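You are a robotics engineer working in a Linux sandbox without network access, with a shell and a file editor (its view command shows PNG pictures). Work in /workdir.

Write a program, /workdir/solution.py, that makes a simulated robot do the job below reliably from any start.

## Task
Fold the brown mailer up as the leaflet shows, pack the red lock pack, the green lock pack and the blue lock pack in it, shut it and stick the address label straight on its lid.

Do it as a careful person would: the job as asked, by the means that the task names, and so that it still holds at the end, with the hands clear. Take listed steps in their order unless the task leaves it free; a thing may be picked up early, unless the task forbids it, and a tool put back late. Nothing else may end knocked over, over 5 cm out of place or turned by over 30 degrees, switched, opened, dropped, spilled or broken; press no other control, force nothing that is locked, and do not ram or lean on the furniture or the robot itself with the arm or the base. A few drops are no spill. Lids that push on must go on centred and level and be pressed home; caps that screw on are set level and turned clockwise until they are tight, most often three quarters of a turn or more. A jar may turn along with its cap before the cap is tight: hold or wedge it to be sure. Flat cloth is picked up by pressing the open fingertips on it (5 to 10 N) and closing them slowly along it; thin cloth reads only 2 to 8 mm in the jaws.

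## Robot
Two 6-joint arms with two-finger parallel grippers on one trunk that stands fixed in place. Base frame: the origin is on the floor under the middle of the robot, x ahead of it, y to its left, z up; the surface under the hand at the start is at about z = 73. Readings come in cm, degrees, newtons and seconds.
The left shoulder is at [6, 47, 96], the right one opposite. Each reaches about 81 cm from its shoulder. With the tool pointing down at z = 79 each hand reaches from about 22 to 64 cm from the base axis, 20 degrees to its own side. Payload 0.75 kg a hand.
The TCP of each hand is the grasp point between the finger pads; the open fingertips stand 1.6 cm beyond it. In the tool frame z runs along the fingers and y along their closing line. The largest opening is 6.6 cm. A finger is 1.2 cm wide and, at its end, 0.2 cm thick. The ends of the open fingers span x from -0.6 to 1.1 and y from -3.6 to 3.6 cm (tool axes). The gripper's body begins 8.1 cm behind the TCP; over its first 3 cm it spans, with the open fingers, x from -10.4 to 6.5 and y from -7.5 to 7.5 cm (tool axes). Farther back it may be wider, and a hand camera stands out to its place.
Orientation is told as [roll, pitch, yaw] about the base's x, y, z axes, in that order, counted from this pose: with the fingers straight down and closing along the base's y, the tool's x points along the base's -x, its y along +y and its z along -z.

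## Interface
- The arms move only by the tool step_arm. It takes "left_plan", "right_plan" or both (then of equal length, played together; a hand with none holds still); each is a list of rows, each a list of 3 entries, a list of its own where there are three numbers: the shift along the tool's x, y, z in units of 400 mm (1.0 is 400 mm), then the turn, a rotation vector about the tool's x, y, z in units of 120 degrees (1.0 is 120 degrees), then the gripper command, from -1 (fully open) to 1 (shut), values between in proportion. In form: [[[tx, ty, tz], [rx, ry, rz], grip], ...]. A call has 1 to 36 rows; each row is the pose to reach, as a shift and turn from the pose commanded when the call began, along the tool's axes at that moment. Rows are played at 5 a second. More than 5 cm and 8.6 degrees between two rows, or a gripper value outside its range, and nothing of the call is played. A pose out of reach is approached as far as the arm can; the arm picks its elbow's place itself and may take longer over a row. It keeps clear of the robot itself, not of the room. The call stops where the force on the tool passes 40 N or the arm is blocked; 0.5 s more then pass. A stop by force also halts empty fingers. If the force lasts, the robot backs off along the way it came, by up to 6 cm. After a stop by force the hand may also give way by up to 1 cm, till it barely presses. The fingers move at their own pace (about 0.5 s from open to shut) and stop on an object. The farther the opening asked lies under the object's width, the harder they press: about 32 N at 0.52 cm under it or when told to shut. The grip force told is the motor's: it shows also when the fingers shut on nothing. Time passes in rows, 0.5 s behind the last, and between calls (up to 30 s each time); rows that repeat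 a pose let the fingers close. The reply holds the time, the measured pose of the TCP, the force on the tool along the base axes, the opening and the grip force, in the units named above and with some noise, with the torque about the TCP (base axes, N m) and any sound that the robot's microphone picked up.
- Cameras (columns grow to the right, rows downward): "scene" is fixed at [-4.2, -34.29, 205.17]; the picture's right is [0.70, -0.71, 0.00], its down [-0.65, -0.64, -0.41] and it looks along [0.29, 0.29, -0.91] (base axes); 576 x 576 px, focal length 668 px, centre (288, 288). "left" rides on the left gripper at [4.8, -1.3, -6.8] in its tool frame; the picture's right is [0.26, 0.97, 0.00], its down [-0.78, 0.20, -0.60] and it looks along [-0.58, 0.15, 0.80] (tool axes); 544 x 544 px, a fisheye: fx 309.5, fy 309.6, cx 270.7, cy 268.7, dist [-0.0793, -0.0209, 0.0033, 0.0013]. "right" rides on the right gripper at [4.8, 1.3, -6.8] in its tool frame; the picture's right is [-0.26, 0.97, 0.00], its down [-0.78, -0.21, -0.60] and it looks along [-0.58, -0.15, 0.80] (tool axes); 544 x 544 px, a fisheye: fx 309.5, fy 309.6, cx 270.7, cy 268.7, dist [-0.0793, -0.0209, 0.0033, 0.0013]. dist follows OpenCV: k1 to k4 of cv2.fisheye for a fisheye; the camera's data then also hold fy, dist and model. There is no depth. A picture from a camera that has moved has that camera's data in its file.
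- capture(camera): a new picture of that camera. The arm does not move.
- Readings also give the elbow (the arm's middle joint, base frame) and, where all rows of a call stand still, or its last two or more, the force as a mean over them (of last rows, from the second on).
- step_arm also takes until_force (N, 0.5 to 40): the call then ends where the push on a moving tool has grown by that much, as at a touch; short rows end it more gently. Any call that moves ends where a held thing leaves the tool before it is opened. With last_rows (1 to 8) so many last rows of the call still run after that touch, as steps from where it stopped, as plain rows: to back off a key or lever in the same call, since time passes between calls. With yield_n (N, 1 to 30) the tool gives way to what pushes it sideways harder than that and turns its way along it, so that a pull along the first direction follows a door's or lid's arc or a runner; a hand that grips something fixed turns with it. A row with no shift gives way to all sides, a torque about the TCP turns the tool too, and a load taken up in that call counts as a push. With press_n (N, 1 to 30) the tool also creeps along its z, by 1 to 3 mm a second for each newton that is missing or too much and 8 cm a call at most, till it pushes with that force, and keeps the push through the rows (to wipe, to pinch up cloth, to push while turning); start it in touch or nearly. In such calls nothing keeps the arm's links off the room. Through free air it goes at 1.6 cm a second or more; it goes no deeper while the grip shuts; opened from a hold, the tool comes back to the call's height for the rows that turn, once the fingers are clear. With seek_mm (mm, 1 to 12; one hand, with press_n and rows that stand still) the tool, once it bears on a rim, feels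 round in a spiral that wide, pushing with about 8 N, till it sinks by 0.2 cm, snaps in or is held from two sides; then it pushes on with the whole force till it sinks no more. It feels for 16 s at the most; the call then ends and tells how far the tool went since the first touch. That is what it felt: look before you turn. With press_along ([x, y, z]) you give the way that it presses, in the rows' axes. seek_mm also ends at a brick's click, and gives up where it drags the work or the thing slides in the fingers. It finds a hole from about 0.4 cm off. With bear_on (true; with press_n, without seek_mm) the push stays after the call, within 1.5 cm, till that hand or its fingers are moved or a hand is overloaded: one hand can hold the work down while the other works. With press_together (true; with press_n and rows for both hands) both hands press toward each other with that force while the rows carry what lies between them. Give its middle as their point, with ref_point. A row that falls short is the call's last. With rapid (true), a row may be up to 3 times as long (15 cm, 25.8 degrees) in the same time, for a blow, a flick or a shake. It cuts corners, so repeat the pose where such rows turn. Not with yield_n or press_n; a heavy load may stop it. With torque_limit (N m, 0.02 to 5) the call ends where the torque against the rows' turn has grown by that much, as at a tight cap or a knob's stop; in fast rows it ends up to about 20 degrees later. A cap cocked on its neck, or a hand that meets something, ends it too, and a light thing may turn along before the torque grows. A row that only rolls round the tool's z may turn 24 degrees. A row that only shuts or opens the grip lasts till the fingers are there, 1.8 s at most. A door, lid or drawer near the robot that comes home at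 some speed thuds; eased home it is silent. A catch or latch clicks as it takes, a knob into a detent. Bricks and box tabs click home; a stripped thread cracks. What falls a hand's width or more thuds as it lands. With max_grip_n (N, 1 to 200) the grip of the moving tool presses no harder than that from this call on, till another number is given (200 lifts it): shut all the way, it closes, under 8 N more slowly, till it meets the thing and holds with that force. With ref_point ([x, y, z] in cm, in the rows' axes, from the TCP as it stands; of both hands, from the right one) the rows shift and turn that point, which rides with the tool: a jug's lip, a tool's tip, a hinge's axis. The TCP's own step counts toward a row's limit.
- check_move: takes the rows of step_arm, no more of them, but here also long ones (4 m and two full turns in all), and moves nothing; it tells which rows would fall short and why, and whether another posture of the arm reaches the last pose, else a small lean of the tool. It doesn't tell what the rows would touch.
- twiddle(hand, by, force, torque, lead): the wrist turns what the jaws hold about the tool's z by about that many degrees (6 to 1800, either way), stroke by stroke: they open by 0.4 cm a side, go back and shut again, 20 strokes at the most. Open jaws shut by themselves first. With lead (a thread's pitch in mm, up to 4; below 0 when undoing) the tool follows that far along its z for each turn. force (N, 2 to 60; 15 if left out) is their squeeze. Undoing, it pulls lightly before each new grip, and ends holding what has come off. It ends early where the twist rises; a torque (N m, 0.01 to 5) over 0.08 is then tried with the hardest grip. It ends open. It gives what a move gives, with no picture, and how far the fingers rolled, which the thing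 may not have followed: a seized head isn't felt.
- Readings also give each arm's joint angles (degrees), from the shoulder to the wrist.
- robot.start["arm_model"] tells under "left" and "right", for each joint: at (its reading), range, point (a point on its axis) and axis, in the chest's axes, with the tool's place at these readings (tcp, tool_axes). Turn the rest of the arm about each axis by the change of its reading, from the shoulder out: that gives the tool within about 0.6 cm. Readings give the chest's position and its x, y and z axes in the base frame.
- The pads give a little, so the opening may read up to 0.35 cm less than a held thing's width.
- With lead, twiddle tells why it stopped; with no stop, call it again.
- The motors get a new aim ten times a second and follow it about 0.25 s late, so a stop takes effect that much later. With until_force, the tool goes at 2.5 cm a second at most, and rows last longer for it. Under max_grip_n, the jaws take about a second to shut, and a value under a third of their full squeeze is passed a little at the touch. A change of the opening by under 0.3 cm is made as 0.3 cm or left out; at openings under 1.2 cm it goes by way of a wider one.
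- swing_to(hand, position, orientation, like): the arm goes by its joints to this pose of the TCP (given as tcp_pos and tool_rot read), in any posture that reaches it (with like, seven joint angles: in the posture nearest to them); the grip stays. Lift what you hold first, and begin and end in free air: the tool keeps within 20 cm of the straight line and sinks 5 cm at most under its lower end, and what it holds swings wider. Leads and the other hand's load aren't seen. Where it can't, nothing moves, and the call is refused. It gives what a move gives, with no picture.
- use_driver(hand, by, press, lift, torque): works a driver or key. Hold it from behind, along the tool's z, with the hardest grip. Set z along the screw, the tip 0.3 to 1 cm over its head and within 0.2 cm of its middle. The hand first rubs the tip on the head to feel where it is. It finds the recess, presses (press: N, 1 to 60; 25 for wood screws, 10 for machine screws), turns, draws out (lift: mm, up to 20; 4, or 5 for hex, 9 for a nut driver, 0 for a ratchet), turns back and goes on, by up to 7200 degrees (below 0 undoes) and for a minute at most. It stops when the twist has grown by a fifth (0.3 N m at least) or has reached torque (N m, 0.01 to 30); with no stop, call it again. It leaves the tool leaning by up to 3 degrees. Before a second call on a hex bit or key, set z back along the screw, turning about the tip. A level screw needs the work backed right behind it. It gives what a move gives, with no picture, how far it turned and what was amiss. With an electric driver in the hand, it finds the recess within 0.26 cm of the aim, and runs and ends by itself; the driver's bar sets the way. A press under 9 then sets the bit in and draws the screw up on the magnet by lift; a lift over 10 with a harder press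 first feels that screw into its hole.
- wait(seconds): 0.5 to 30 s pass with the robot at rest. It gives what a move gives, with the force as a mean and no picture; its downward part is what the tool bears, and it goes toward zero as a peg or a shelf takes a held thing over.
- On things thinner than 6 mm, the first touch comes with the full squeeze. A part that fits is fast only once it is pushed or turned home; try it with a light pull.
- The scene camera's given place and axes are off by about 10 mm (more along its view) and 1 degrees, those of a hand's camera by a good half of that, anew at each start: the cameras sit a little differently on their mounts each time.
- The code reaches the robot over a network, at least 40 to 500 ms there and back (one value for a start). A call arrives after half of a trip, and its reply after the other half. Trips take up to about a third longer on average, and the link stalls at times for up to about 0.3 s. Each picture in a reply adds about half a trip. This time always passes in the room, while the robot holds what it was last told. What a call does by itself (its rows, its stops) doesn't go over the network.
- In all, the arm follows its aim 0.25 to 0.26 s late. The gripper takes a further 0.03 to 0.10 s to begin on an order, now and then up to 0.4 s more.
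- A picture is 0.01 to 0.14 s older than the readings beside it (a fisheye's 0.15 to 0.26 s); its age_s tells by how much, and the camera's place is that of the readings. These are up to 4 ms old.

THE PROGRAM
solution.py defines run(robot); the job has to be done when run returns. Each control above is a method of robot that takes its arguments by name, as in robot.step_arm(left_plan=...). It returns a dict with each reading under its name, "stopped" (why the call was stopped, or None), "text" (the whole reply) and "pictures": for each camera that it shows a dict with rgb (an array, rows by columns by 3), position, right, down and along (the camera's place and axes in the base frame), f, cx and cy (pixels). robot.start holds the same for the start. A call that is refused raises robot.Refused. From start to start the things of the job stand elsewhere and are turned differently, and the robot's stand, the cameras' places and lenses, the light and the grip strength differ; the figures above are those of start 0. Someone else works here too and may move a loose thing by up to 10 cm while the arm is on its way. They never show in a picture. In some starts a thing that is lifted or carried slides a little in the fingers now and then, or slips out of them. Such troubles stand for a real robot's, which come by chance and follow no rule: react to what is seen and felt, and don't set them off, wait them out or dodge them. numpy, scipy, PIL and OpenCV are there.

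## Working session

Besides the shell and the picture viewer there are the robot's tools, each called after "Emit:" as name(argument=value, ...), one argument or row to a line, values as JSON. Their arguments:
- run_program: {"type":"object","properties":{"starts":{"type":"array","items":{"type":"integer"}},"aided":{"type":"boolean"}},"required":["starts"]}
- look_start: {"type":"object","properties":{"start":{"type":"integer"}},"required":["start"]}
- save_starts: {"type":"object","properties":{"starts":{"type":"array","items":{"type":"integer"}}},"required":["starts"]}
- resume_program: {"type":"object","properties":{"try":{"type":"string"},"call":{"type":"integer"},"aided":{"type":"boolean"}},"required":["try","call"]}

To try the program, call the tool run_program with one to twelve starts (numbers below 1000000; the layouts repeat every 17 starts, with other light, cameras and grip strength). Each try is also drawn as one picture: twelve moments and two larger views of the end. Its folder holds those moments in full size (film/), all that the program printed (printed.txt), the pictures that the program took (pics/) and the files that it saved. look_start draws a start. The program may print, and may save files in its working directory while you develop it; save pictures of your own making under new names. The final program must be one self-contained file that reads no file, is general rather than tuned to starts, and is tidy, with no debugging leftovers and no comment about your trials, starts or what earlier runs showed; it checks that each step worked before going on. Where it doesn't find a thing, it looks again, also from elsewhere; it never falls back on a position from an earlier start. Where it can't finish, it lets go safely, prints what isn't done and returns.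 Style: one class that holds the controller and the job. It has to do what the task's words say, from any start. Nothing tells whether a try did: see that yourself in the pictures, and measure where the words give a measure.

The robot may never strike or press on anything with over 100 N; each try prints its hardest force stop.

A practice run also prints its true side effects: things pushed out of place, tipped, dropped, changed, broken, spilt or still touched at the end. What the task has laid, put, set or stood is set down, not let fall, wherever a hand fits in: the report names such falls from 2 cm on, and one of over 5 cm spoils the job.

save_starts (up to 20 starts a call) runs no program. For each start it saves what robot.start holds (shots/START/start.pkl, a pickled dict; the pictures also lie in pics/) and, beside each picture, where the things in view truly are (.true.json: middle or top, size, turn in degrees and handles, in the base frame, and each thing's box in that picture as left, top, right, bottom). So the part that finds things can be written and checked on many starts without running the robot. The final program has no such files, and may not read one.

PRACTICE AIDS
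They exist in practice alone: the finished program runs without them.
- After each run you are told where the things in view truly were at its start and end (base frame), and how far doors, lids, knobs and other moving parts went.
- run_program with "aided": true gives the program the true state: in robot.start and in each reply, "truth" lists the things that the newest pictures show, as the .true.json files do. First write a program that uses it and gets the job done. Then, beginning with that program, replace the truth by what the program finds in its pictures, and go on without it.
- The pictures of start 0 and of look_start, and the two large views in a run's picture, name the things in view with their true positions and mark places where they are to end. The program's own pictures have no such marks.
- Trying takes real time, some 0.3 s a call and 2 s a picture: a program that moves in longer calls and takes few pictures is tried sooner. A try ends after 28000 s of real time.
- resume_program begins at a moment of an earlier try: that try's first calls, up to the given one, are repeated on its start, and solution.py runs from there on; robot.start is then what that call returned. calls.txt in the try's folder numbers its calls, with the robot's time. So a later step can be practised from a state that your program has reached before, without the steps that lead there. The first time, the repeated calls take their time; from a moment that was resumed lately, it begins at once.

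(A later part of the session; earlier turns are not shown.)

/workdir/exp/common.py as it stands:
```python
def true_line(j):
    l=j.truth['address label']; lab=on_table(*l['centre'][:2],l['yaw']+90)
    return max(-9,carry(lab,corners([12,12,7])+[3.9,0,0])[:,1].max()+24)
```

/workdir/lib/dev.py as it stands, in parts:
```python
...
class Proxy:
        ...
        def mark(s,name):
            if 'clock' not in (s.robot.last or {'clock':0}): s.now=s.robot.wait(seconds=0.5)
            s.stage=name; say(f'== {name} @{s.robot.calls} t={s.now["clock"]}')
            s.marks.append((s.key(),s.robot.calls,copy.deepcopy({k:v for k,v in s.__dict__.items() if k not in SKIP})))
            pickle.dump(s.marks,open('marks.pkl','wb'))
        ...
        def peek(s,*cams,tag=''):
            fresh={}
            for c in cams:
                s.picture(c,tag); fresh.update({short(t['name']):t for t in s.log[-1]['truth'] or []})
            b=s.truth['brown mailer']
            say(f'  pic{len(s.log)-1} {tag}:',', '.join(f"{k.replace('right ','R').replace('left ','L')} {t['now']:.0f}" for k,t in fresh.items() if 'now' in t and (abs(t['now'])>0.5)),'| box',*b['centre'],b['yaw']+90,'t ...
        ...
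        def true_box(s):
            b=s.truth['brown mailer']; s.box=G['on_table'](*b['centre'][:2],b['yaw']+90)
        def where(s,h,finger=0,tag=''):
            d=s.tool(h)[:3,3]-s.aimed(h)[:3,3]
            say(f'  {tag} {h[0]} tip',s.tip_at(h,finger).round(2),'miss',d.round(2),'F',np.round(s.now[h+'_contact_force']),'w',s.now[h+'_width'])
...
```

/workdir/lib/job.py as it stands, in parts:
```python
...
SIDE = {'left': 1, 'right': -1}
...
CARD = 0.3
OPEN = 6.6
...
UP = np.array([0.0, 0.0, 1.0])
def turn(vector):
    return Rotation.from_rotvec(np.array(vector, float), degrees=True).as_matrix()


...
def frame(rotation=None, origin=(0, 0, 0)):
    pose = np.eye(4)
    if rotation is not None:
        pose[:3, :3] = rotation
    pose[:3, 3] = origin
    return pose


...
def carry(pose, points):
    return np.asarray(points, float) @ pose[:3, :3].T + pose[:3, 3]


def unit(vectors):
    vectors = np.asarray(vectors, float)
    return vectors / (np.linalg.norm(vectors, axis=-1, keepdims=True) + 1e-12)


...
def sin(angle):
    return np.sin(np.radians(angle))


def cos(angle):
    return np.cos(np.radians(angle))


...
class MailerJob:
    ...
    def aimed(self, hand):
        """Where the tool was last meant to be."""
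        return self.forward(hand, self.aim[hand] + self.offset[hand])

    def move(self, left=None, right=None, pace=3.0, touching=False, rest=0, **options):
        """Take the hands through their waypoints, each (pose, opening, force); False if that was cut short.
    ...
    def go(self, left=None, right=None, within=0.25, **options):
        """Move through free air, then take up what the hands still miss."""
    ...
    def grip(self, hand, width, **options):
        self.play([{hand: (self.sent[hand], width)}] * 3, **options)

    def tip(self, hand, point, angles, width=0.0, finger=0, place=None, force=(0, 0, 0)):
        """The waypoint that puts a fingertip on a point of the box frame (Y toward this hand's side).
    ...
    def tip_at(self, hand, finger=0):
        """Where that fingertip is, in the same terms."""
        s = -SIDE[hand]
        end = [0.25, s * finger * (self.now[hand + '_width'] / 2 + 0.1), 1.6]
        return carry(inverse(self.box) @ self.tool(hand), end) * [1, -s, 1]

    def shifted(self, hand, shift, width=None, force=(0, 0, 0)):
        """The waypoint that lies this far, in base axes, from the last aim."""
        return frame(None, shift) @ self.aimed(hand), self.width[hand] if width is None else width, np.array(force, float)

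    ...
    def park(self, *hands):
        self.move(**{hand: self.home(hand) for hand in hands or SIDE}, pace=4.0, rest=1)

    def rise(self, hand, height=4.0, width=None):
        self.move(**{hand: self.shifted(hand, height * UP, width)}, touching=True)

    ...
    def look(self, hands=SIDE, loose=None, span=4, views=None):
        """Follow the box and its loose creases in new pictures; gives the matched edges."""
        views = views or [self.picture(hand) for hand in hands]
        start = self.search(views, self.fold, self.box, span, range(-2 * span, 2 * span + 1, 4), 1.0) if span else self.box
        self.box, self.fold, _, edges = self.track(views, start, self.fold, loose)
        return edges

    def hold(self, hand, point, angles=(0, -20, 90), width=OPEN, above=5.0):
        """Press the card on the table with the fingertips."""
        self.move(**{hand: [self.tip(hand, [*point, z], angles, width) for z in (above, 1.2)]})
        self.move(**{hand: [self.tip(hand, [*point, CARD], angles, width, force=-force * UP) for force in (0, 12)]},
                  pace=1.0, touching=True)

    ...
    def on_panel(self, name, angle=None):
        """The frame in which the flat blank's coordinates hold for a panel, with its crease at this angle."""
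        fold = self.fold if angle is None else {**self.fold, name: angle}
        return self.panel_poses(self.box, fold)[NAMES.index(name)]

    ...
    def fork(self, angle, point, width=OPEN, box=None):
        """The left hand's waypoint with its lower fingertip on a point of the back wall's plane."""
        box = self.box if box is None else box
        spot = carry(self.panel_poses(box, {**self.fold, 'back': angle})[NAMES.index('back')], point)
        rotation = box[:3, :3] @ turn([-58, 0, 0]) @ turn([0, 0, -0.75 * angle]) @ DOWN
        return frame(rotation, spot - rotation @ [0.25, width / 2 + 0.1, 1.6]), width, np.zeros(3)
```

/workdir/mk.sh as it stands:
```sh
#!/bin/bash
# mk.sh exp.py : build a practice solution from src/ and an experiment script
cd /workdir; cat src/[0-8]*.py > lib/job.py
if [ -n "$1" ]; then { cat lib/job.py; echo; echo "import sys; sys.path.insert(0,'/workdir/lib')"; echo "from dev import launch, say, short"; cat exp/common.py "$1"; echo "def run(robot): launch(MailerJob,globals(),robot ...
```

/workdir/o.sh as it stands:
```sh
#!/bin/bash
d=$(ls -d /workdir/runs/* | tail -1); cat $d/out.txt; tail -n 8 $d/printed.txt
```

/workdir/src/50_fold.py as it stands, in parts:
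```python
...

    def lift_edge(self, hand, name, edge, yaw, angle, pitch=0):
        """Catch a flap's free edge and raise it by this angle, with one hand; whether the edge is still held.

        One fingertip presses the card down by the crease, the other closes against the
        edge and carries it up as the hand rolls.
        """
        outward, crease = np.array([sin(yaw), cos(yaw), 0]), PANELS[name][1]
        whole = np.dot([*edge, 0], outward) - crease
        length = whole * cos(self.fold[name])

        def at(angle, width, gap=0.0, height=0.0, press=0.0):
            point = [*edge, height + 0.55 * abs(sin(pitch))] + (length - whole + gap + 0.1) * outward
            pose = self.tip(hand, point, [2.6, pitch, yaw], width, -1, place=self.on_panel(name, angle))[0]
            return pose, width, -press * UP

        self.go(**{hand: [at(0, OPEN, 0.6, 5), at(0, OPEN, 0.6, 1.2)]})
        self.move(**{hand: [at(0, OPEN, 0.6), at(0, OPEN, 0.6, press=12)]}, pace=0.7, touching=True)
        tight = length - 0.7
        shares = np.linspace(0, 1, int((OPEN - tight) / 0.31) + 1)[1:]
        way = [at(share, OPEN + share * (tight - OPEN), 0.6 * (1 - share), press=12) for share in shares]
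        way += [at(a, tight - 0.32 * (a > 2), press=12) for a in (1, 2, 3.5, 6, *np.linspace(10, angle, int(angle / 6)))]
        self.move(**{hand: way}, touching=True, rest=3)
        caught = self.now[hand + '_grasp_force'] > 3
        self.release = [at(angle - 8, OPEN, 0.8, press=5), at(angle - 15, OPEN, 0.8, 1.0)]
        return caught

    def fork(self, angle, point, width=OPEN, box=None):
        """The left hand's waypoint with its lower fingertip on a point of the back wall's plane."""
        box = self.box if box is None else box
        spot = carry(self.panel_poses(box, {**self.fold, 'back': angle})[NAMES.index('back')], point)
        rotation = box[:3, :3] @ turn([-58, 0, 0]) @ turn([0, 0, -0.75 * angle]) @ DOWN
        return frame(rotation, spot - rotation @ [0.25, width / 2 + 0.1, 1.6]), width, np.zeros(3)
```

View /workdir/tmp/a.png

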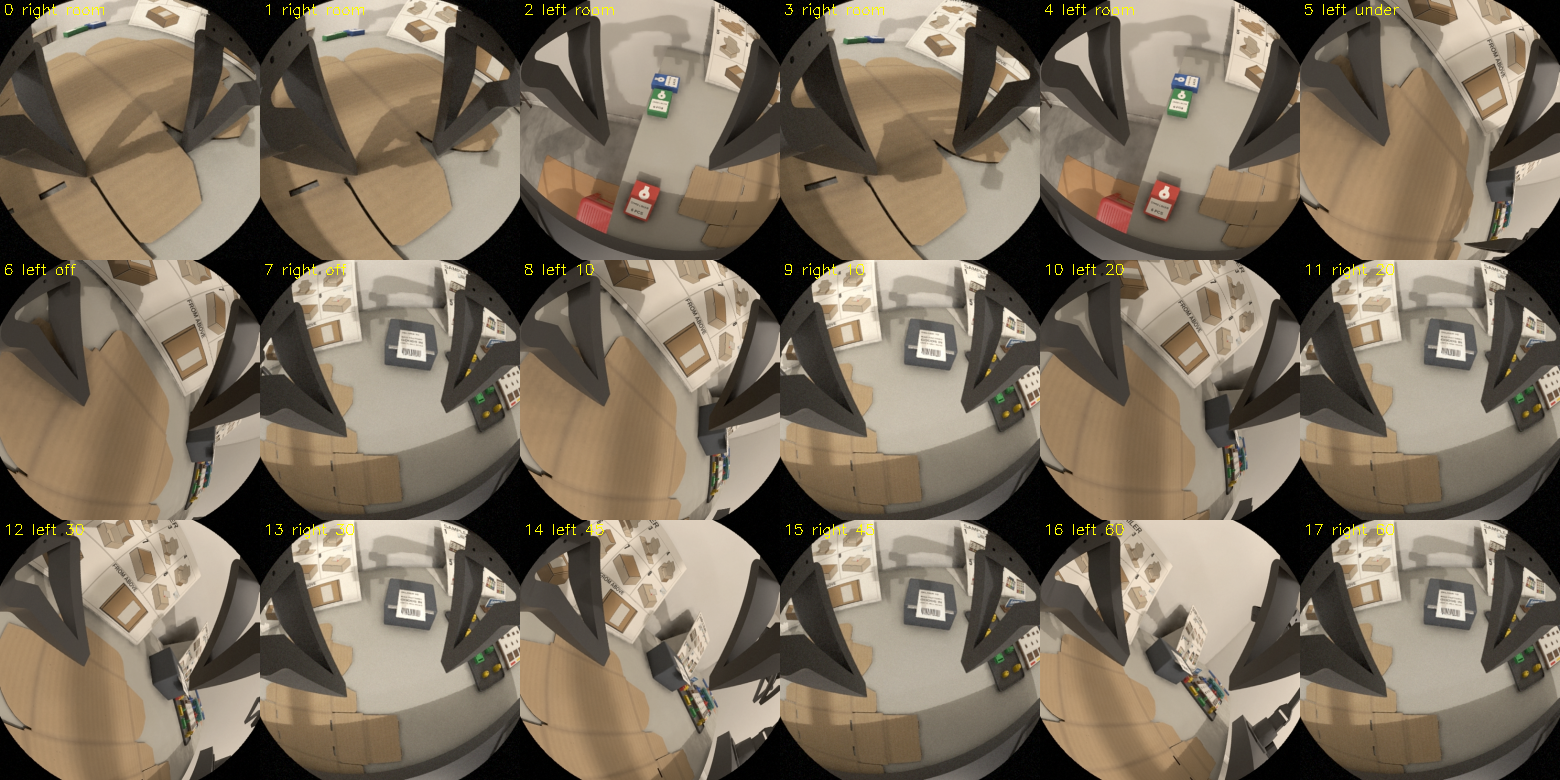

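```bash
cd /workdir; cat > exp/e14.py <<'EOF'
def script(j):
    for h,edge,yaw,name,pitch in (('left',(0,22.55),0,'left inner',0),('left',(18.4,13.6),0,'left wing',-25),('right',(12.05,10.5),70,'back',0)):
        edge=np.array(edge); outward=np.array([sin(yaw),cos(yaw),0]); c=0.55*abs(sin(pitch))
        def at(roll,width,gap=0.0,height=0.0,press=0.0,angle=0):
            return j.tip(h,[*edge,height+c]+(gap+0.1)*outward,[roll,pitch,yaw],width,-1,place=j.on_panel(name,angle))[0],width,-press*UP
        j.go(**{h:[at(5,OPEN,0.6,5),at(5,OPEN,0.6,1.2)]})
        j.move(**{h:[at(5,OPEN,0.6),at(5,OPEN,0.6,press=12)]},pace=0.7,touching=True)
        def rep(tag): say(tag,'E',j.tip_at(h,-1).round(2),'T',j.tip_at(h,1).round(2),'F',j.now[h+'_contact_force'],'w',j.now[h+'_width'],j.now[h+'_grasp_force'])
        rep('E down'); a=j.tip_at(h,-1)[2]
        j.move(**{h:at(0,OPEN,0.6,0.3,press=12)},touching=True); rep('T down'); b=j.tip_at(h,1)[2]
        roll=np.degrees((b-a-0.08)/6.8/cos(pitch)); say('roll',roll)
        j.move(**{h:at(roll,OPEN,0.6,0.08,press=12)},touching=True); rep('hover')
        for w in (6.25,5.9,5.55,5.2):
            j.move(**{h:at(roll,w,max(0,0.6-(6.6-w)),0.08,press=12)},touching=True); rep(w)
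            if j.now[h+'_grasp_force']>9: break
        for an in (2,5,10):
            j.move(**{h:at(roll,w,0,0.08,press=12,angle=an)},touching=True); rep(an)
        j.peek(h)
        j.move(**{h:[at(roll,OPEN,0.6,press=5,angle=4),at(roll,OPEN,0.6,1.5)]},touching=True); j.rise(h,6); j.park(h); j.look()
EOF
./mk.sh exp/e14.py
```

```text
(no output)
```

Emit:
resume_program(
  try="022_start4",
  call=57,
  aided=true,
)

```text
start 4: the program ran to its end; ended at 159 s after 55 calls; force stops 0; side effects: none; picture: runs/029_start4/film.png
truly, at the start (base frame, cm): brown mailer middle [28.7, -3.6, 73.1], turned -103.0 degrees; red lock pack middle [26.3, 26.7, 74.0], turned -96.0 degrees; brown mailer inside top [29.1, -3.6, 73.3], turned -103.0 degrees; green lock pack middle [37.5, 25.1, 74.0], turned 89.0 degrees; blue lock pack middle [45.9, 14.7, 74.0], turned -88.0 degrees; address label middle [49.5, -35.0, 80.5], turned -111.0 degrees; brown mailer left inner wall middle [33.1, 15.4, 73.1], turned to 0.0 degrees (shut 90.0, open 0.0); brown mailer left wall top middle [32.3, 12.0, 73.1], turned to 0.0 degrees (shut 90.0, open 0.0); brown mailer left back ear middle [40.0, 5.7, 73.1], turned to 0.0 degrees (shut 90.0, open 0.0); brown mailer left outer wall middle [31.5, 8.6, 73.1], turned to -0.0 degrees (shut 90.0, open 0.0); brown mailer right back ear middle [34.7, -16.9, 73.1], turned to 0.0 degrees (shut 90.0, open 0.0); brown mailer left lid wing middle [48.6, 2.6, 73.1], turned to 0.0 degrees (shut 90.0, open 0.0); brown mailer right outer wall middle [25.8, -15.7, 73.1], turned to -0.0 degrees (shut 90.0, open 0.0); brown mailer right wall top middle [25.0, -19.1, 73.1], turned to 0.0 degrees (shut 90.0, open 0.0);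 brown mailer back wall middle [37.5, -5.6, 73.1], turned to -0.0 degrees (shut 90.0, open 0.0); brown mailer right inner wall middle [24.3, -22.5, 73.1], turned to 0.0 degrees (shut 90.0, open 0.0)
truly, at the end (base frame, cm): brown mailer middle [27.9, -4.3, 73.2], turned -100.0 degrees; red lock pack middle [26.3, 26.7, 74.0], turned -96.0 degrees; brown mailer inside top [28.3, -4.3, 73.3], turned -100.0 degrees; green lock pack middle [49.3, 28.6, 74.0], turned -90.0 degrees; blue lock pack middle [56.5, 28.6, 74.0], turned 0.0 degrees; address label middle [49.5, -35.0, 80.5], turned -111.0 degrees; brown mailer right inner wall middle [24.5, -23.4, 73.2], turned to -0.0 degrees (shut 90.0, open 0.0); brown mailer right wall top middle [25.1, -20.0, 73.2], turned to -0.0 degrees (shut 90.0, open 0.0); brown mailer right back ear middle [34.6, -17.3, 73.2], turned to 0.0 degrees (shut 90.0, open 0.0); brown mailer right outer wall middle [25.7, -16.6, 73.2], turned to 0.1 degrees (shut 90.0, open 0.0); brown mailer left inner wall middle [31.2, 14.9, 73.2], turned to 0.4 degrees (shut 90.0, open 0.0); brown mailer left wall top middle [30.6, 11.5, 73.2], turned to -0.4 degrees (shut 90.0, open 0.0); brown mailer right lid wing middle [43.8, -17.8, 73.2], turned to 0.1 degrees (shut 90.0, open 0.0); brown mailer left outer wall middle [30.0, 8.0, 73.2], turned to 0.0 degrees (shut 90.0, open 0.0); brown mailer right front ear middle [17.1, -14.2, 73.2], turned to 0.0 degrees (shut 90.0, open 0.0); brown mailer left front ear middle [21.1, 8.7, 73.2], turned to 0.1 degrees (shut 90.0, open 0.0)
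truly, parts that move: brown mailer left inner wall turns from 90 (shut) to 0 (open) degrees: 0 at the start, 0 to 0.4 on the way, 0.4 at the end; brown mailer left wall top turns from 90 (shut) to 0 (open) degrees: 0 at the start, -0.4 to 0 on the way, -0.4 at the end; brown mailer left back ear turns from 90 (shut) to 0 (open) degrees: 0 at the start, 0 to 0.2 on the way, 0.2 at the end; brown mailer left outer wall turns from 90 (shut) to 0 (open) degrees: -0 at the start, -0 to 0.1 on the way, 0 at the end; brown mailer right back ear turns from 90 (shut) to 0 (open) degrees: 0 at the start, 0 to 0.8 on the way, 0 at the end; brown mailer left lid wing turns from 90 (shut) to 0 (open) degrees: 0 at the start, 0 to 1.1 on the way, 1.1 at the end; brown mailer right outer wall turns from 90 (shut) to 0 (open) degrees: -0 at the start, -0 to 0.3 on the way, 0.1 at the end; brown mailer right wall top turns from 90 (shut) to 0 (open) degrees: 0 at the start, 0 to 0 on the way, -0 at the end
```

```bash
cd /workdir; ./o.sh
```

```text
resumed 0.03 022_start4 room
E down E [-0.1  23.35 -0.18] T [-0.15 16.61  0.4 ] F [5.3, -5.9, 13.4] w 6.56 0.1
T down E [-0.09 23.37  0.05] T [-0.07 16.61  0.01] F [-4.4, 6.6, 12.5] w 6.56 0.0
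roll 0.9702363825772219
hover E [-0.08 23.32 -0.05] T [-0.06 16.56  0.02] F [3.8, -3.5, 12.6] w 6.56 0.1
6.25 E [-0.06 23.04 -0.06] T [-0.04 16.62  0.01] F [-4.9, 9.3, 15.5] w 6.22 0.0
5.9 E [-0.07 22.74 -0.07] T [-0.05 16.66  0.02] F [-4.0, 7.5, 13.5] w 5.88 0.1
5.55 E [-0.1  22.62 -0.08] T [-0.07 16.74  0.03] F [6.5, -9.4, 3.2] w 5.68 3.2
5.2 E [-0.13 22.57 -0.08] T [-0.1  17.11  0.02] F [4.0, -7.3, -0.9] w 5.27 2.4
2 E [-0.11 22.56  0.13] T [-0.11 17.23  0.01] F [-5.4, 8.3, 16.2] w 5.13 0.1
5 E [-0.1  22.56  0.41] T [-0.1  17.24  0.03] F [-5.4, 7.0, 14.8] w 5.13 0.0
10 E [-0.05 22.51  0.9 ] T [-0.07 17.24  0.05] F [-5.7, 8.3, 13.9] w 5.13 0.1
  pic0 :  | box 27.7 -3.5 73.2 -7.0 tilt 0
  look2 [28.  -3.9] -7.0 err [ 0.3  0.2 -0. ] good 131/133
E down E [18.28 14.51 -0.04] T [17.98  7.73  0.39] F [4.5, -6.2, 13.7] w 6.6 0.1
T down E [17.95 14.5   0.12] T [17.98  7.74  0.07] F [-8.9, 10.4, 15.0] w 6.56 0.1
roll 0.28608485126247474
hover E [17.99 14.45  0.12] T [18.02  7.72  0.07] F [-4.1, 4.3, 18.3] w 6.53 0.1
6.25 E [18.08 14.04  0.1 ] T [18.11  7.69  0.1 ] F [-9.5, 10.4, 16.6] w 6.15 0.0
5.9 E [18.15 13.75  0.09] T [18.2   7.6   0.08] F [-8.1, 12.3, 15.6] w 5.95 2.1
5.55 E [18.14 13.73  0.07] T [18.22  7.89  0.11] F [7.8, -10.9, 1.8] w 5.64 3.2
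5.2 E [18.19 13.75  0.07] T [18.23  8.28  0.13] F [8.2, -12.6, 1.8] w 5.27 1.4
2 E [18.13 13.72  0.28] T [18.19  8.35  0.09] F [-8.7, 11.5, 17.4] w 5.17 0.1
5 E [18.18 13.7   0.55] T [18.22  8.32  0.11] F [-6.2, 9.5, 14.7] w 5.2 0.1
10 E [18.19 13.55  1.04] T [18.21  8.3   0.14] F [-7.6, 11.7, 16.4] w 5.13 0.1
  pic3 : Lwing 1 | box 28.0 -4.2 73.2 -7.0 tilt 0
  look5 [28.3 -4.4] -7.6 err [ 0.3  0.2 -0.6] good 140/142
E down E [12.67 10.66 -0.15] T [6.33 8.38 0.43] F [-0.7, -0.7, 16.0] w 6.56 0.1
T down E [12.67 10.74  0.09] T [6.29 8.37 0.14] F [7.1, 6.0, 3.8] w 6.6 0.0
roll 1.7722611094425669
hover E [12.65 10.67 -0.08] T [6.26 8.36 0.13] F [-6.6, -7.0, 14.8] w 6.6 0.1
6.25 E [12.41 10.58 -0.06] T [6.27 8.37 0.15] F [3.1, 1.9, 14.1] w 6.32 0.1
5.9 E [12.3  10.54 -0.06] T [6.33 8.39 0.15] F [6.7, 5.9, 11.5] w 6.15 8.6
5.55 E [12.15 10.51 -0.04] T [6.5  8.46 0.15] F [-1.1, 0.2, 15.6] w 5.81 8.6
5.2 E [12.07 10.47 -0.06] T [6.64 8.52 0.16] F [-7.7, -6.4, 16.9] w 5.58 13.0
2 E [11.94 10.44  0.13] T [6.82 8.6  0.14] F [7.4, 7.4, 2.5] w 5.24 2.0
5 E [11.81 10.5   0.4 ] T [6.71 8.62 0.15] F [6.6, 8.1, 3.5] w 5.24 0.3
10 E [11.78 10.55  0.85] T [6.72 8.66 0.18] F [6.4, 9.1, 0.4] w 5.24 0.0
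  pic6 :  | box 28.1 -4.4 73.2 -9.0 tilt 0
  look8 [28.1 -4.1] -10.1 err [ 0.2  0.2 -0.1] good 135/139
end @112 t=158.1
```

```bash
cd /workdir
python3 - <<'EOF'
s=open('src/50_fold.py').read()
i=s.index('    def lift_edge'); k=s.index('    def fork')
s=s[:i]+'''    def catch_edge(self, hand, edge, yaw, length, pitch=0):
        """Close one fingertip against a free edge while the other presses on the card; whether it grips."""
        outward = np.array([sin(yaw), cos(yaw), 0])

        def at(roll, height, press=0.0, push=0.0):
            point = [*edge, height + 0.55 * abs(sin(pitch))] + (0.7 - OPEN / 2) * outward
            return self.tip(hand, point, [roll, pitch, yaw], OPEN, force=-press * UP - push * outward)

        self.go(**{hand: [at(0, 5), at(0, 1.4)]})
        self.move(**{hand: [at(0, CARD), at(0, CARD, 10)]}, pace=0.7, touching=True)
        card = self.tip_at(hand, 1)[2]
        self.move(**{hand: at(5, CARD, 10)}, touching=True)
        roll = np.clip(np.degrees((card - self.tip_at(hand, -1)[2] - 0.06) / (OPEN + 0.2) / cos(pitch)), -1, 4)
        pose, _, force = at(roll, CARD / 2, 18, 3)
        self.move(**{hand: (pose, OPEN, force)}, touching=True)
        for width in (length - 0.6, length - 0.95, length - 1.3):
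            steps = np.linspace(self.width[hand], width, int((self.width[hand] - width) / 0.32) + 1)[1:]
            self.move(**{hand: [(pose, step, force) for step in steps]}, touching=True)
            if self.now[hand + '_grasp_force'] > 7:
                return True
        return False

    def roll_up(self, hand, pivot, axis, angle):
        """Roll the hand, and the edge that it has caught, about a crease; whether the edge is still held."""
        pose, width, force = self.aimed(hand), self.width[hand], self.force[hand]
        pivot, axis = carry(self.box, np.multiply(pivot, [1, SIDE[hand], 1])), self.box[:3, :3] @ axis

        def at(angle, width, force):
            rotation = turn(angle * axis)
            return frame(rotation, pivot - rotation @ pivot) @ pose, width, force

        way = [at(a, width - 0.32 * (a > 2), force) for a in (1, 2, 3.5, 6, *np.linspace(10, angle, int(angle / 6)))]
        self.move(**{hand: way}, touching=True, rest=2)
        self.release = [at(angle, OPEN, force / 3), at(angle, OPEN, 0 * force)]
        return self.now[hand + '_grasp_force'] > 3

'''+s[k:]
open('src/50_fold.py','w').write(s)
EOF
cat > exp/e14.py <<'EOF'
def script(j):
    for h,edge,yaw,L,pitch,pivot,axis,ang in (('left',(0,22.55),0,6.25,0,(0,16.1,0.15),(1,0,0),12),('left',(18.4,13.6),0,5.4,-25,(18.4,8.0,0.15),(1,0,0),12),('right',(12.05,10.5),70,6.3,0,(5.7,8,0.15),(0,-1,0),20)):
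        def w(): say('E',j.tip_at(h,-1).round(2),'T',j.tip_at(h,1).round(2),'F',j.now[h+'_contact_force'],'w',j.now[h+'_width'],j.now[h+'_grasp_force'])
        j.watch=w
        say(j.catch_edge(h,edge,yaw,L,pitch)); say(j.roll_up(h,pivot,axis,ang)); j.watch=None
        j.peek(h)
        if h=='right': break
        j.move(**{h:j.release},touching=True); j.rise(h,6); j.park(h); j.look()
    j.peek('left'); j.true_box(); j.mark('raised')
EOF
./mk.sh exp/e14.py
```

```text
(no output)
```

Emit:
resume_program(
  try="022_start4",
  call=57,
  aided=true,
)

```text
start 4: the program ran to its end; ended at 163 s after 39 calls; force stops 0; side effects: order box right back ear is still touched; picture: runs/030_start4/film.png
truly, at the start (base frame, cm): brown mailer middle [28.7, -3.6, 73.1], turned -103.0 degrees; red lock pack middle [26.3, 26.7, 74.0], turned -96.0 degrees; brown mailer inside top [29.1, -3.6, 73.3], turned -103.0 degrees; green lock pack middle [37.5, 25.1, 74.0], turned 89.0 degrees; blue lock pack middle [45.9, 14.7, 74.0], turned -88.0 degrees; address label middle [49.5, -35.0, 80.5], turned -111.0 degrees; brown mailer left inner wall middle [33.1, 15.4, 73.1], turned to 0.0 degrees (shut 90.0, open 0.0); brown mailer left wall top middle [32.3, 12.0, 73.1], turned to 0.0 degrees (shut 90.0, open 0.0); brown mailer left back ear middle [40.0, 5.7, 73.1], turned to 0.0 degrees (shut 90.0, open 0.0); brown mailer left outer wall middle [31.5, 8.6, 73.1], turned to -0.0 degrees (shut 90.0, open 0.0); brown mailer right back ear middle [34.7, -16.9, 73.1], turned to 0.0 degrees (shut 90.0, open 0.0); brown mailer left lid wing middle [48.6, 2.6, 73.1], turned to 0.0 degrees (shut 90.0, open 0.0); brown mailer right outer wall middle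 [25.8, -15.7, 73.1], turned to -0.0 degrees (shut 90.0, open 0.0); brown mailer right wall top middle [25.0, -19.1, 73.1], turned to 0.0 degrees (shut 90.0, open 0.0); brown mailer back wall middle [37.5, -5.6, 73.1], turned to -0.0 degrees (shut 90.0, open 0.0); brown mailer right inner wall middle [24.3, -22.5, 73.1], turned to 0.0 degrees (shut 90.0, open 0.0)
truly, at the end (base frame, cm): brown mailer middle [27.4, -5.6, 73.2], turned -102.0 degrees; red lock pack middle [26.3, 26.7, 74.0], turned -96.0 degrees; brown mailer inside top [27.7, -5.7, 73.3], turned -102.0 degrees; green lock pack middle [49.3, 28.6, 74.0], turned -90.0 degrees; blue lock pack middle [56.5, 28.6, 74.0], turned 0.0 degrees; address label middle [49.5, -35.0, 80.5], turned -111.0 degrees; brown mailer right back ear middle [33.6, -18.8, 73.2], turned to 0.0 degrees (shut 90.0, open 0.0); brown mailer right lid wing middle [42.7, -19.7, 73.2], turned to 0.2 degrees (shut 90.0, open 0.0); brown mailer back wall middle [36.2, -7.5, 73.2], turned to 0.0 degrees (shut 90.0, open 0.0); brown mailer right outer wall middle [24.7, -17.8, 73.2], turned to 0.2 degrees (shut 90.0, open 0.0); brown mailer right wall top middle [24.0, -21.2, 73.2], turned to -0.0 degrees (shut 90.0, open 0.0); brown mailer lid middle [44.9, -9.4, 73.2], turned to -0.0 degrees (shut 90.0, open 0.0); brown mailer right inner wall middle [23.3, -24.6, 73.2], turned to -0.0 degrees (shut 90.0, open 0.0); brown mailer right front ear middle [16.2, -15.1, 73.2], turned to 0.2 degrees (shut 90.0, open 0.0); brown mailer tuck flap middle [53.2, -11.2, 73.2], turned to 0.2 degrees (shut 90.0, open 0.0); brown mailer front wall middle [18.5, -3.7, 73.2], turned to 0.0 degrees (shut 90.0, open 0.0)
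truly, parts that move: brown mailer left inner wall turns from 90 (shut) to 0 (open) degrees: 0 at the start, 0 to 0.7 on the way, 0.1 at the end; brown mailer left wall top turns from 90 (shut) to 0 (open) degrees: 0 at the start, -0.6 to 0 on the way, -0.1 at the end; brown mailer left back ear turns from 90 (shut) to 0 (open) degrees: 0 at the start, 0 to 0.3 on the way, 0.3 at the end; brown mailer left outer wall turns from 90 (shut) to 0 (open) degrees: -0 at the start, -0 to 0.1 on the way, 0.1 at the end; brown mailer right back ear turns from 90 (shut) to 0 (open) degrees: 0 at the start, 0 to 0.7 on the way, 0 at the end; brown mailer left lid wing turns from 90 (shut) to 0 (open) degrees: 0 at the start, 0 to 0.3 on the way, 0 at the end; brown mailer right outer wall turns from 90 (shut) to 0 (open) degrees: -0 at the start, -0 to 0.2 on the way, 0.2 at the end; brown mailer right wall top turns from 90 (shut) to 0 (open) degrees: 0 at the start, 0 to 0 on the way, -0 at the end
```

```bash
cd /workdir; ./o.sh
```

```text
resumed 0.03 022_start4 room
E [ 0.14 23.63  1.25] T [ 0.13 16.83  1.18] F [1.1, -0.2, 4.4] w 6.6 0.0
E [ 0.11 23.47  1.27] T [ 0.11 16.67  1.25] F [5.0, -6.2, -6.5] w 6.6 0.0
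E [-0.12 23.52  0.03] T [-0.11 16.72  0.03] F [0.7, -0.7, 11.8] w 6.6 0.0
E [-0.15 23.54 -0.17] T [-0.19 16.8   0.36] F [5.3, -7.2, -1.4] w 6.56 0.0
E [-0.1  23.5  -0.08] T [-0.14 16.81  0.01] F [-6.1, 12.3, 22.4] w 6.49 0.0
E [-0.08 22.67 -0.07] T [-0.12 16.86  0.02] F [-3.6, 4.5, 18.9] w 5.61 0.1
E [-0.07 22.55 -0.07] T [-0.1  16.88  0.02] F [-1.6, 5.0, 19.7] w 5.47 5.3
E [-0.06 22.52 -0.08] T [-0.1  16.88  0.01] F [-4.1, 7.0, 19.5] w 5.44 16.3
True
E [ 0.02 22.15  0.98] T [ 0.   17.44  0.07] F [-2.9, 9.6, 15.2] w 4.59 0.1
False
  pic0 : Linner 1 | box 27.6 -3.9 73.2 -7.0 tilt 0
  look2 [27.9 -4.6] -7.5 err [ 0.3  0.2 -0.5] good 142/144
E [18.6  14.57  1.46] T [18.57  7.77  1.39] F [-7.0, 9.2, 4.8] w 6.6 0.0
E [18.66 14.44  1.52] T [18.66  7.64  1.49] F [6.4, -8.7, -7.0] w 6.6 0.1
E [18.56 14.51  1.59] T [18.55  7.71  1.58] F [8.8, -13.4, -5.8] w 6.6 0.1
E [18.12 14.69  0.06] T [18.24  7.9   0.1 ] F [5.7, -8.3, 10.8] w 6.6 0.1
E [18.06 14.69 -0.05] T [17.8   7.91  0.38] F [5.5, -7.5, 3.1] w 6.6 0.0
E [18.15 14.32 -0.03] T [18.15  7.63  0.07] F [-7.2, 13.6, 20.6] w 6.49 0.0
E [18.21 13.35 -0.01] T [18.24  8.19  0.08] F [-2.0, 6.7, 17.7] w 4.96 3.7
E [18.2  13.32 -0.02] T [18.23  8.19  0.07] F [1.4, 0.2, 17.8] w 4.93 16.7
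True
E [18.24 12.78  0.95] T [18.24  8.61  0.15] F [-4.8, 10.1, 18.9] w 4.05 0.1
False
  pic3 :  | box 27.6 -5.3 73.2 -8.0 tilt 0
  look5 [27.8 -5.7] -9.9 err [0.3 0.1 0.1] good 159/162
E [12.78 10.88  1.46] T [6.38 8.57 1.44] F [-0.7, -1.2, 3.4] w 6.6 0.1
E [12.75 10.77  0.16] T [6.33 8.51 0.17] F [0.3, -0.2, 11.9] w 6.6 0.1
E [12.73 10.79 -0.14] T [6.36 8.49 0.42] F [-6.4, -6.9, 13.0] w 6.6 0.2
E [12.73 10.83 -0.13] T [6.35 8.49 0.17] F [5.7, 2.2, 22.8] w 6.6 0.1
E [12.35 10.71 -0.12] T [6.4  8.53 0.14] F [5.9, 0.5, 21.7] w 6.15 16.3
True
   !93 [160.8] stopped in row 6 (right hand): the held thing left the tool; the commanded pose is now the measured one
E [11.6  10.79  1.1 ] T [6.49 8.85 0.18] F [0.0, -0.9, 2.0] w 5.34 0.1
False
  pic6 :  | box 27.4 -5.6 73.2 -12.0 tilt 0
  pic7 :  | box 27.4 -5.6 73.2 -12.0 tilt 0
== raised @96 t=163.0
end @96 t=163.0
```

```bash
cd /workdir; python3 - <<'EOF'
s=open('src/50_fold.py').read()
s=s.replace("def catch_edge(self, hand, edge, yaw, length, pitch=0):","def catch_edge(self, hand, edge, yaw, length, pitch=0, squeeze=8, press=16):")
s=s.replace("at(roll, CARD / 2, 18, 3)","at(roll, CARD / 2, press, 3)")
i=s.index("        for width in (length - 0.6"); k=s.index("    def roll_up")
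s=s[:i]+'''        self.grip(hand, length - 1.8, max_grip_n=squeeze)
        return self.now[hand + '_width'] > length - 1.3

'''+s[k:]
s=s.replace("at(a, width - 0.32 * (a > 2), force)","at(a, width, force)")
s=s.replace("return self.now[hand + '_grasp_force'] > 3","return self.now[hand + '_width'] > width + 0.4")
open('src/50_fold.py','w').write(s)
EOF
cat > exp/e14.py <<'EOF'
def script(j):
  for sq in (5,8,12):
    for h,edge,yaw,L,pitch,pivot,axis,ang in (('left',(0,22.55),0,6.25,0,(0,16.1,0.15),(1,0,0),10),('left',(18.4,13.6),0,5.4,-25,(18.4,8.0,0.15),(1,0,0),10),('right',(12.05,10.5),70,6.3,0,(5.7,8,0.15),(0,-1,0),10)):
        def w(): say('  E',j.tip_at(h,-1).round(2),'T',j.tip_at(h,1).round(2),'F',j.now[h+'_contact_force'],'w',j.now[h+'_width'],j.now[h+'_grasp_force'])
        say(sq,edge,j.catch_edge(h,edge,yaw,L,pitch,sq)); w(); say(j.roll_up(h,pivot,axis,ang)); w()
        j.peek(h)
        j.move(**{h:j.release},touching=True); j.rise(h,6); j.park(h); j.look()
EOF
./mk.sh exp/e14.py
```

```text
(no output)
```

Emit:
resume_program(
  try="022_start4",
  call=57,
  aided=true,
)

```text
start 4: the program ran to its end; ended at 296 s after 115 calls; force stops 0; side effects: none; picture: runs/031_start4/film.png
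truly, at the start (base frame, cm): brown mailer middle [28.7, -3.6, 73.1], turned -103.0 degrees; red lock pack middle [26.3, 26.7, 74.0], turned -96.0 degrees; brown mailer inside top [29.1, -3.6, 73.3], turned -103.0 degrees; green lock pack middle [37.5, 25.1, 74.0], turned 89.0 degrees; blue lock pack middle [45.9, 14.7, 74.0], turned -88.0 degrees; address label middle [49.5, -35.0, 80.5], turned -111.0 degrees; brown mailer left inner wall middle [33.1, 15.4, 73.1], turned to 0.0 degrees (shut 90.0, open 0.0); brown mailer left wall top middle [32.3, 12.0, 73.1], turned to 0.0 degrees (shut 90.0, open 0.0); brown mailer left back ear middle [40.0, 5.7, 73.1], turned to 0.0 degrees (shut 90.0, open 0.0); brown mailer left outer wall middle [31.5, 8.6, 73.1], turned to -0.0 degrees (shut 90.0, open 0.0); brown mailer right back ear middle [34.7, -16.9, 73.1], turned to 0.0 degrees (shut 90.0, open 0.0); brown mailer left lid wing middle [48.6, 2.6, 73.1], turned to 0.0 degrees (shut 90.0, open 0.0); brown mailer right outer wall middle [25.8, -15.7, 73.1], turned to -0.0 degrees (shut 90.0, open 0.0); brown mailer right wall top middle [25.0, -19.1, 73.1], turned to 0.0 degrees (shut 90.0, open 0.0); brown mailer back wall middle [37.5, -5.6, 73.1], turned to -0.0 degrees (shut 90.0, open 0.0); brown mailer right inner wall middle [24.3, -22.5, 73.1], turned to 0.0 degrees (shut 90.0, open 0.0)
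truly, at the end (base frame, cm): brown mailer middle [27.1, -5.6, 73.2], turned -103.0 degrees; red lock pack middle [26.3, 26.7, 74.0], turned -96.0 degrees; brown mailer inside top [27.5, -5.7, 73.3], turned -103.0 degrees; green lock pack middle [49.3, 28.6, 74.0], turned -90.0 degrees; blue lock pack middle [56.5, 28.6, 74.0], turned 0.0 degrees; address label middle [49.5, -35.0, 80.5], turned -111.0 degrees; brown mailer right back ear middle [33.3, -18.9, 73.2], turned to 0.0 degrees (shut 90.0, open 0.0); brown mailer right inner wall middle [22.8, -24.5, 73.2], turned to 0.0 degrees (shut 90.0, open 0.0); brown mailer right wall top middle [23.6, -21.2, 73.2], turned to -0.0 degrees (shut 90.0, open 0.0); brown mailer right outer wall middle [24.4, -17.8, 73.2], turned to 0.1 degrees (shut 90.0, open 0.0); brown mailer right lid wing middle [42.4, -19.9, 73.2], turned to 0.3 degrees (shut 90.0, open 0.0); brown mailer left inner wall middle [31.4, 13.3, 73.2], turned to 0.2 degrees (shut 90.0, open 0.0); brown mailer left wall top middle [30.7, 10.0, 73.2], turned to -0.0 degrees (shut 90.0, open 0.0); brown mailer back wall middle [36.0, -7.6, 73.2], turned to -0.1 degrees (shut 90.0, open 0.0); brown mailer right front ear middle [15.9, -15.0, 73.2], turned to 0.1 degrees (shut 90.0, open 0.0); brown mailer left outer wall middle [29.9, 6.6, 73.2], turned to 0.0 degrees (shut 90.0, open 0.0)
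truly, parts that move: brown mailer left inner wall turns from 90 (shut) to 0 (open) degrees: 0 at the start, 0 to 9.6 on the way, 0.2 at the end; brown mailer left wall top turns from 90 (shut) to 0 (open) degrees: 0 at the start, -0.7 to 0.2 on the way, -0 at the end; brown mailer left back ear turns from 90 (shut) to 0 (open) degrees: 0 at the start, 0 to 0.2 on the way, 0.2 at the end; brown mailer left outer wall turns from 90 (shut) to 0 (open) degrees: -0 at the start, -0.1 to 0.1 on the way, 0 at the end; brown mailer right back ear turns from 90 (shut) to 0 (open) degrees: 0 at the start, 0 to 12.7 on the way, 0 at the end; brown mailer left lid wing turns from 90 (shut) to 0 (open) degrees: 0 at the start, 0 to 11.3 on the way, 0.2 at the end; brown mailer right outer wall turns from 90 (shut) to 0 (open) degrees: -0 at the start, -0 to 0.2 on the way, 0.1 at the end; brown mailer right wall top turns from 90 (shut) to 0 (open) degrees: 0 at the start, 0 to 0 on the way, -0 at the end
```

```bash
cd /workdir; ./o.sh
```

```text
resumed 0.03 022_start4 room
5 (0, 22.55) True
  E [ 0.   22.45 -0.09] T [-0.02 16.78  0.02] F [-1.5, 4.1, 16.9] w 5.47 7.2
True
  E [ 0.05 22.4   0.99] T [ 0.02 16.79  0.14] F [-4.8, 7.9, 15.3] w 5.47 6.6
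  pic0 : Linner 10 | box 27.6 -3.7 73.2 -7.0 tilt 0
  look2 [27.9 -4. ] -7.1 err [ 0.3  0.2 -0.1] good 137/139
5 (18.4, 13.6) True
  E [18.13 13.67 -0.02] T [18.15  7.63  0.09] F [-4.8, 7.8, 17.1] w 5.85 7.3
True
  E [18.13 13.56  1.05] T [18.13  7.62  0.13] F [-6.5, 12.5, 19.7] w 5.81 6.1
  pic3 : Lwing 11 | box 27.7 -4.5 73.2 -7.0 tilt 0
  look5 [28.  -4.5] -7.4 err [ 0.3  0.2 -0.4] good 138/140
5 (12.05, 10.5) True
  E [12.35 10.67 -0.09] T [6.35 8.5  0.15] F [0.9, -2.6, 21.2] w 6.19 6.6
False
  E [10.8  10.35  0.79] T [6.3  8.74 0.18] F [3.5, 4.7, 1.0] w 4.62 0.0
  pic6 :  | box 27.9 -4.6 73.2 -9.0 tilt 0
  look8 [27.9 -4.2] -9.9 err [0.2 0.2 0.1] good 142/144
8 (0, 22.55) True
  E [ 0.06 22.32 -0.08] T [ 0.03 16.68  0.02] F [-2.6, 7.0, 15.4] w 5.44 8.3
True
  E [ 0.07 22.26  0.93] T [ 0.04 16.68  0.13] F [-1.4, 6.9, 15.3] w 5.44 8.6
  pic9 : Linner 9 | box 27.6 -4.5 73.2 -10.0 tilt 0
  look11 [27.8 -4.7] -10.3 err [ 0.2  0.2 -0.3] good 149/151
8 (18.4, 13.6) True
  E [18.1  13.81 -0.03] T [18.13  7.8   0.08] F [-3.4, 8.2, 18.3] w 5.81 8.5
True
  E [18.15 13.65  1.01] T [18.18  7.71  0.08] F [-8.0, 14.4, 20.3] w 5.81 7.4
  pic12 : Lwing 11 | box 27.6 -5.1 73.2 -10.0 tilt 0
  look14 [27.7 -5.1] -10.8 err [0.2 0.2 0.2] good 155/157
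8 (12.05, 10.5) True
  E [12.36 10.89 -0.1 ] T [6.22 8.61 0.16] F [4.4, -1.3, 21.4] w 6.36 9.0
True
  E [12.27 10.9   0.98] T [6.2  8.65 0.15] F [7.9, 4.6, 4.8] w 6.32 7.8
  pic15 : Rback ear 12, back 5 | box 27.5 -5.2 73.1 -11.0 tilt 0
  look17 [27.6 -5. ] -11.1 err [ 0.2  0.1 -0.1] good 151/154
12 (0, 22.55) True
  E [-0.06 22.55 -0.07] T [-0.1  16.67  0.02] F [-5.2, 8.4, 15.7] w 5.68 9.4
True
  E [-0.02 22.48  0.95] T [-0.06 16.66  0.07] F [-5.3, 10.1, 18.3] w 5.68 10.1
  pic18 : Linner 10 | box 27.4 -5.1 73.2 -11.0 tilt 0
  look20 [27.6 -5.3] -11.4 err [ 0.2  0.1 -0.4] good 160/163
12 (18.4, 13.6) True
  E [17.91 13.89 -0.02] T [17.96  7.71  0.08] F [-2.9, 8.0, 15.1] w 5.98 9.6
False
  E [17.92 11.9   0.75] T [17.88  7.81  0.15] F [5.7, -7.3, 10.5] w 3.94 0.0
  pic21 :  | box 27.3 -5.3 73.2 -11.0 tilt 0
  look23 [27.4 -5.6] -12.2 err [ 0.2  0.2 -0.2] good 160/163
12 (12.05, 10.5) True
  E [12.42 10.85 -0.12] T [6.28 8.55 0.15] F [3.3, -0.8, 20.2] w 6.36 10.1
True
  E [12.18 10.81  0.95] T [6.43 8.7  0.17] F [8.2, 5.9, 3.6] w 5.98 9.5
  pic24 : Rback ear 13, back 4 | box 27.2 -5.7 73.2 -13.0 tilt 0
  look26 [27.4 -5.4] -12.9 err [0.3 0.2 0.1] good 150/152
end @172 t=294.8
```

```bash
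cd /workdir
cat > exp/e15.py <<'EOF'
def script(j):
    h='left'
    def w(): say('  E',j.tip_at(h,-1).round(2),'T',j.tip_at(h,1).round(2),'F',j.now[h+'_contact_force'],'w',j.now[h+'_width'],j.now[h+'_grasp_force'])
    j.hold('right',(1,3),(0,0,-90),width=0); j.where('right')
    say(j.catch_edge(h,(18.4,13.6),0,5.4,-25,6)); w(); say(j.roll_up(h,(18.4,8.0,0.15),(1,0,0),20)); w()
    pose=j.aimed(h); e=j.tip_at(h,-1)-[18.4,8.0,0.15]; e[0]=0; R=j.box[:3,:3]
    def arc(a):
        d=turn([a,0,0])@e; return frame(None,R@(d*(1-0.002*a)-e))@pose,j.width[h],R@(-4*unit(d))
    for a in (10,25,45):
        j.move(left=[arc(a-5),arc(a)],touching=True); w(); j.peek(h)
    j.move(left=j.shifted(h,3*UP,OPEN),touching=True,max_grip_n=200); j.rise(h,4); j.peek(h); j.true_box(); j.mark('wing')
    j.go(left=[j.fork(0,[19.3,16,5]),j.fork(0,[19.3,15,0.5])]); j.where('left',-1)
    j.move(left=j.fork(0,[19.3,10.5,0.4]),pace=1,touching=True); j.where('left',-1); j.peek('left',tag='under')
    for th,Y,z in ((2,9,0.1),(5,7.5,0),(10,6.8,-0.1),(20,6.8,-0.1),(35,6.8,-0.1),(55,6.8,-0.1)):
        j.move(left=j.fork(th,[19.3,Y,z]),pace=1,touching=True); j.peek('left',tag=th)
    j.peek('scene'); j.mark('55')
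EOF
./mk.sh exp/e15.py
```

```text
(no output)
```

Emit:
resume_program(
  try="022_start4",
  call=57,
  aided=true,
)

```text
start 4: the program ran to its end; ended at 139 s after 36 calls; force stops 0; side effects: order box is still touched; picture: runs/032_start4/film.png
truly, at the start (base frame, cm): brown mailer middle [28.7, -3.6, 73.1], turned -103.0 degrees; red lock pack middle [26.3, 26.7, 74.0], turned -96.0 degrees; brown mailer inside top [29.1, -3.6, 73.3], turned -103.0 degrees; green lock pack middle [37.5, 25.1, 74.0], turned 89.0 degrees; blue lock pack middle [45.9, 14.7, 74.0], turned -88.0 degrees; address label middle [49.5, -35.0, 80.5], turned -111.0 degrees; brown mailer left inner wall middle [33.1, 15.4, 73.1], turned to 0.0 degrees (shut 90.0, open 0.0); brown mailer left wall top middle [32.3, 12.0, 73.1], turned to 0.0 degrees (shut 90.0, open 0.0); brown mailer left back ear middle [40.0, 5.7, 73.1], turned to 0.0 degrees (shut 90.0, open 0.0); brown mailer left outer wall middle [31.5, 8.6, 73.1], turned to -0.0 degrees (shut 90.0, open 0.0); brown mailer right back ear middle [34.7, -16.9, 73.1], turned to 0.0 degrees (shut 90.0, open 0.0); brown mailer left lid wing middle [48.6, 2.6, 73.1], turned to 0.0 degrees (shut 90.0, open 0.0); brown mailer right outer wall middle [25.8, -15.7, 73.1], turned to -0.0 degrees (shut 90.0, open 0.0); brown mailer right wall top middle [25.0, -19.1, 73.1], turned to 0.0 degrees (shut 90.0, open 0.0); brown mailer back wall middle [37.5, -5.6, 73.1], turned to -0.0 degrees (shut 90.0, open 0.0); brown mailer right inner wall middle [24.3, -22.5, 73.1], turned to 0.0 degrees (shut 90.0, open 0.0)
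truly, at the end (base frame, cm): brown mailer middle [27.7, -3.6, 73.1], turned -97.0 degrees; brown mailer inside top [28.1, -3.7, 73.3], turned -97.0 degrees; green lock pack middle [49.3, 28.6, 74.0], turned -90.0 degrees; blue lock pack middle [56.5, 28.6, 74.0], turned 0.0 degrees; address label middle [49.5, -35.0, 80.5], turned -111.0 degrees; brown mailer back wall middle [36.7, -4.7, 73.1], turned to 0.0 degrees (shut 90.0, open 0.0); brown mailer right outer wall middle [26.2, -16.0, 73.2], turned to 0.0 degrees (shut 90.0, open 0.0); brown mailer front wall middle [18.7, -2.6, 73.2], turned to 0.0 degrees (shut 90.0, open 0.0); brown mailer right back ear middle [35.2, -16.2, 73.2], turned to 0.0 degrees (shut 90.0, open 0.0); brown mailer right wall top middle [25.8, -19.5, 73.2], turned to -0.0 degrees (shut 90.0, open 0.0); brown mailer right front ear middle [17.5, -14.1, 73.2], turned to 0.0 degrees (shut 90.0, open 0.0); brown mailer left back ear middle [37.9, 6.9, 73.2], turned to 0.1 degrees (shut 90.0, open 0.0); brown mailer left lid wing middle [46.8, 4.7, 73.2], turned to 0.2 degrees (shut 90.0, open 0.0); brown mailer right inner wall middle [25.4, -22.9, 73.2], turned to -0.0 degrees (shut 90.0, open 0.0); brown mailer left outer wall middle [29.1, 8.8, 73.2], turned to 0.1 degrees (shut 90.0, open 0.0); brown mailer lid middle [45.5, -5.7, 73.2], turned to -0.0 degrees (shut 90.0, open 0.0)
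truly, parts that move: brown mailer left inner wall turns from 90 (shut) to 0 (open) degrees: 0 at the start, 0 to 0 on the way, -0 at the end; brown mailer left wall top turns from 90 (shut) to 0 (open) degrees: 0 at the start, 0 to 0 on the way, 0 at the end; brown mailer left back ear turns from 90 (shut) to 0 (open) degrees: 0 at the start, 0 to 0.1 on the way, 0.1 at the end; brown mailer left outer wall turns from 90 (shut) to 0 (open) degrees: -0 at the start, -0 to 0.1 on the way, 0.1 at the end; brown mailer right back ear turns from 90 (shut) to 0 (open) degrees: 0 at the start, 0 to 0 on the way, 0 at the end; brown mailer left lid wing turns from 90 (shut) to 0 (open) degrees: 0 at the start, 0 to 0.4 on the way, 0.2 at the end; brown mailer right outer wall turns from 90 (shut) to 0 (open) degrees: -0 at the start, -0 to -0 on the way, 0 at the end; brown mailer right wall top turns from 90 (shut) to 0 (open) degrees: 0 at the start, 0 to 0 on the way, -0 at the end
```

```bash
cd /workdir; ./o.sh; python3 lib/view.py - "range(len(L))" 6 260
```

```text
resumed 0.03 022_start4 room
   r tip [1.01 3.31 0.08] miss [-0.02 -0.28 -0.22] F [-3. -9. 17.] w 0.0
True
  E [18.07 13.82 -0.01] T [17.99  7.67  0.07] F [-7.6, 10.8, 19.3] w 5.95 5.7
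False
  E [17.86 11.48  1.35] T [17.79  7.91  0.21] F [5.8, -6.3, 9.1] w 3.54 0.7
  E [17.82 11.02  2.3 ] T [17.69  7.47  1.11] F [-4.4, 8.3, 0.3] w 3.54 0.1
  pic0 :  | box 27.7 -3.7 73.1 -7.0 tilt 0
  E [17.87 10.67  2.71] T [17.74  7.13  1.51] F [-8.7, 15.6, 3.9] w 3.54 0.0
  pic1 :  | box 27.7 -3.7 73.1 -7.0 tilt 0
  E [17.92  9.98  3.15] T [17.81  6.45  1.93] F [-9.7, 16.8, 2.7] w 3.54 0.0
  pic2 :  | box 27.7 -3.7 73.1 -7.0 tilt 0
  pic3 :  | box 27.7 -3.6 73.1 -7.0 tilt 0
== wing @76 t=120.1
   l tip [19.22 14.89  0.62] miss [-0.09 -0.14  0.11] F [-8.  5.  5.] w 6.6
   l tip [19.25 10.39  0.35] miss [-0.06 -0.1  -0.05] F [-10.   6.   6.] w 6.6
  pic4 under:  | box 27.7 -3.6 73.1 -7.0 tilt 0
  pic5 2:  | box 27.7 -3.6 73.1 -7.0 tilt 0
  pic6 5:  | box 27.7 -3.6 73.1 -7.0 tilt 0
  pic7 10:  | box 27.7 -3.6 73.1 -7.0 tilt 0
  pic8 20:  | box 27.7 -3.6 73.1 -7.0 tilt 0
  pic9 35:  | box 27.7 -3.6 73.1 -7.0 tilt 0
  pic10 55:  | box 27.7 -3.6 73.1 -7.0 tilt 0
  pic11 :  | box 27.7 -3.6 73.1 -7.0 tilt 0
== 55 @93 t=138.6
end @93 t=138.6
```

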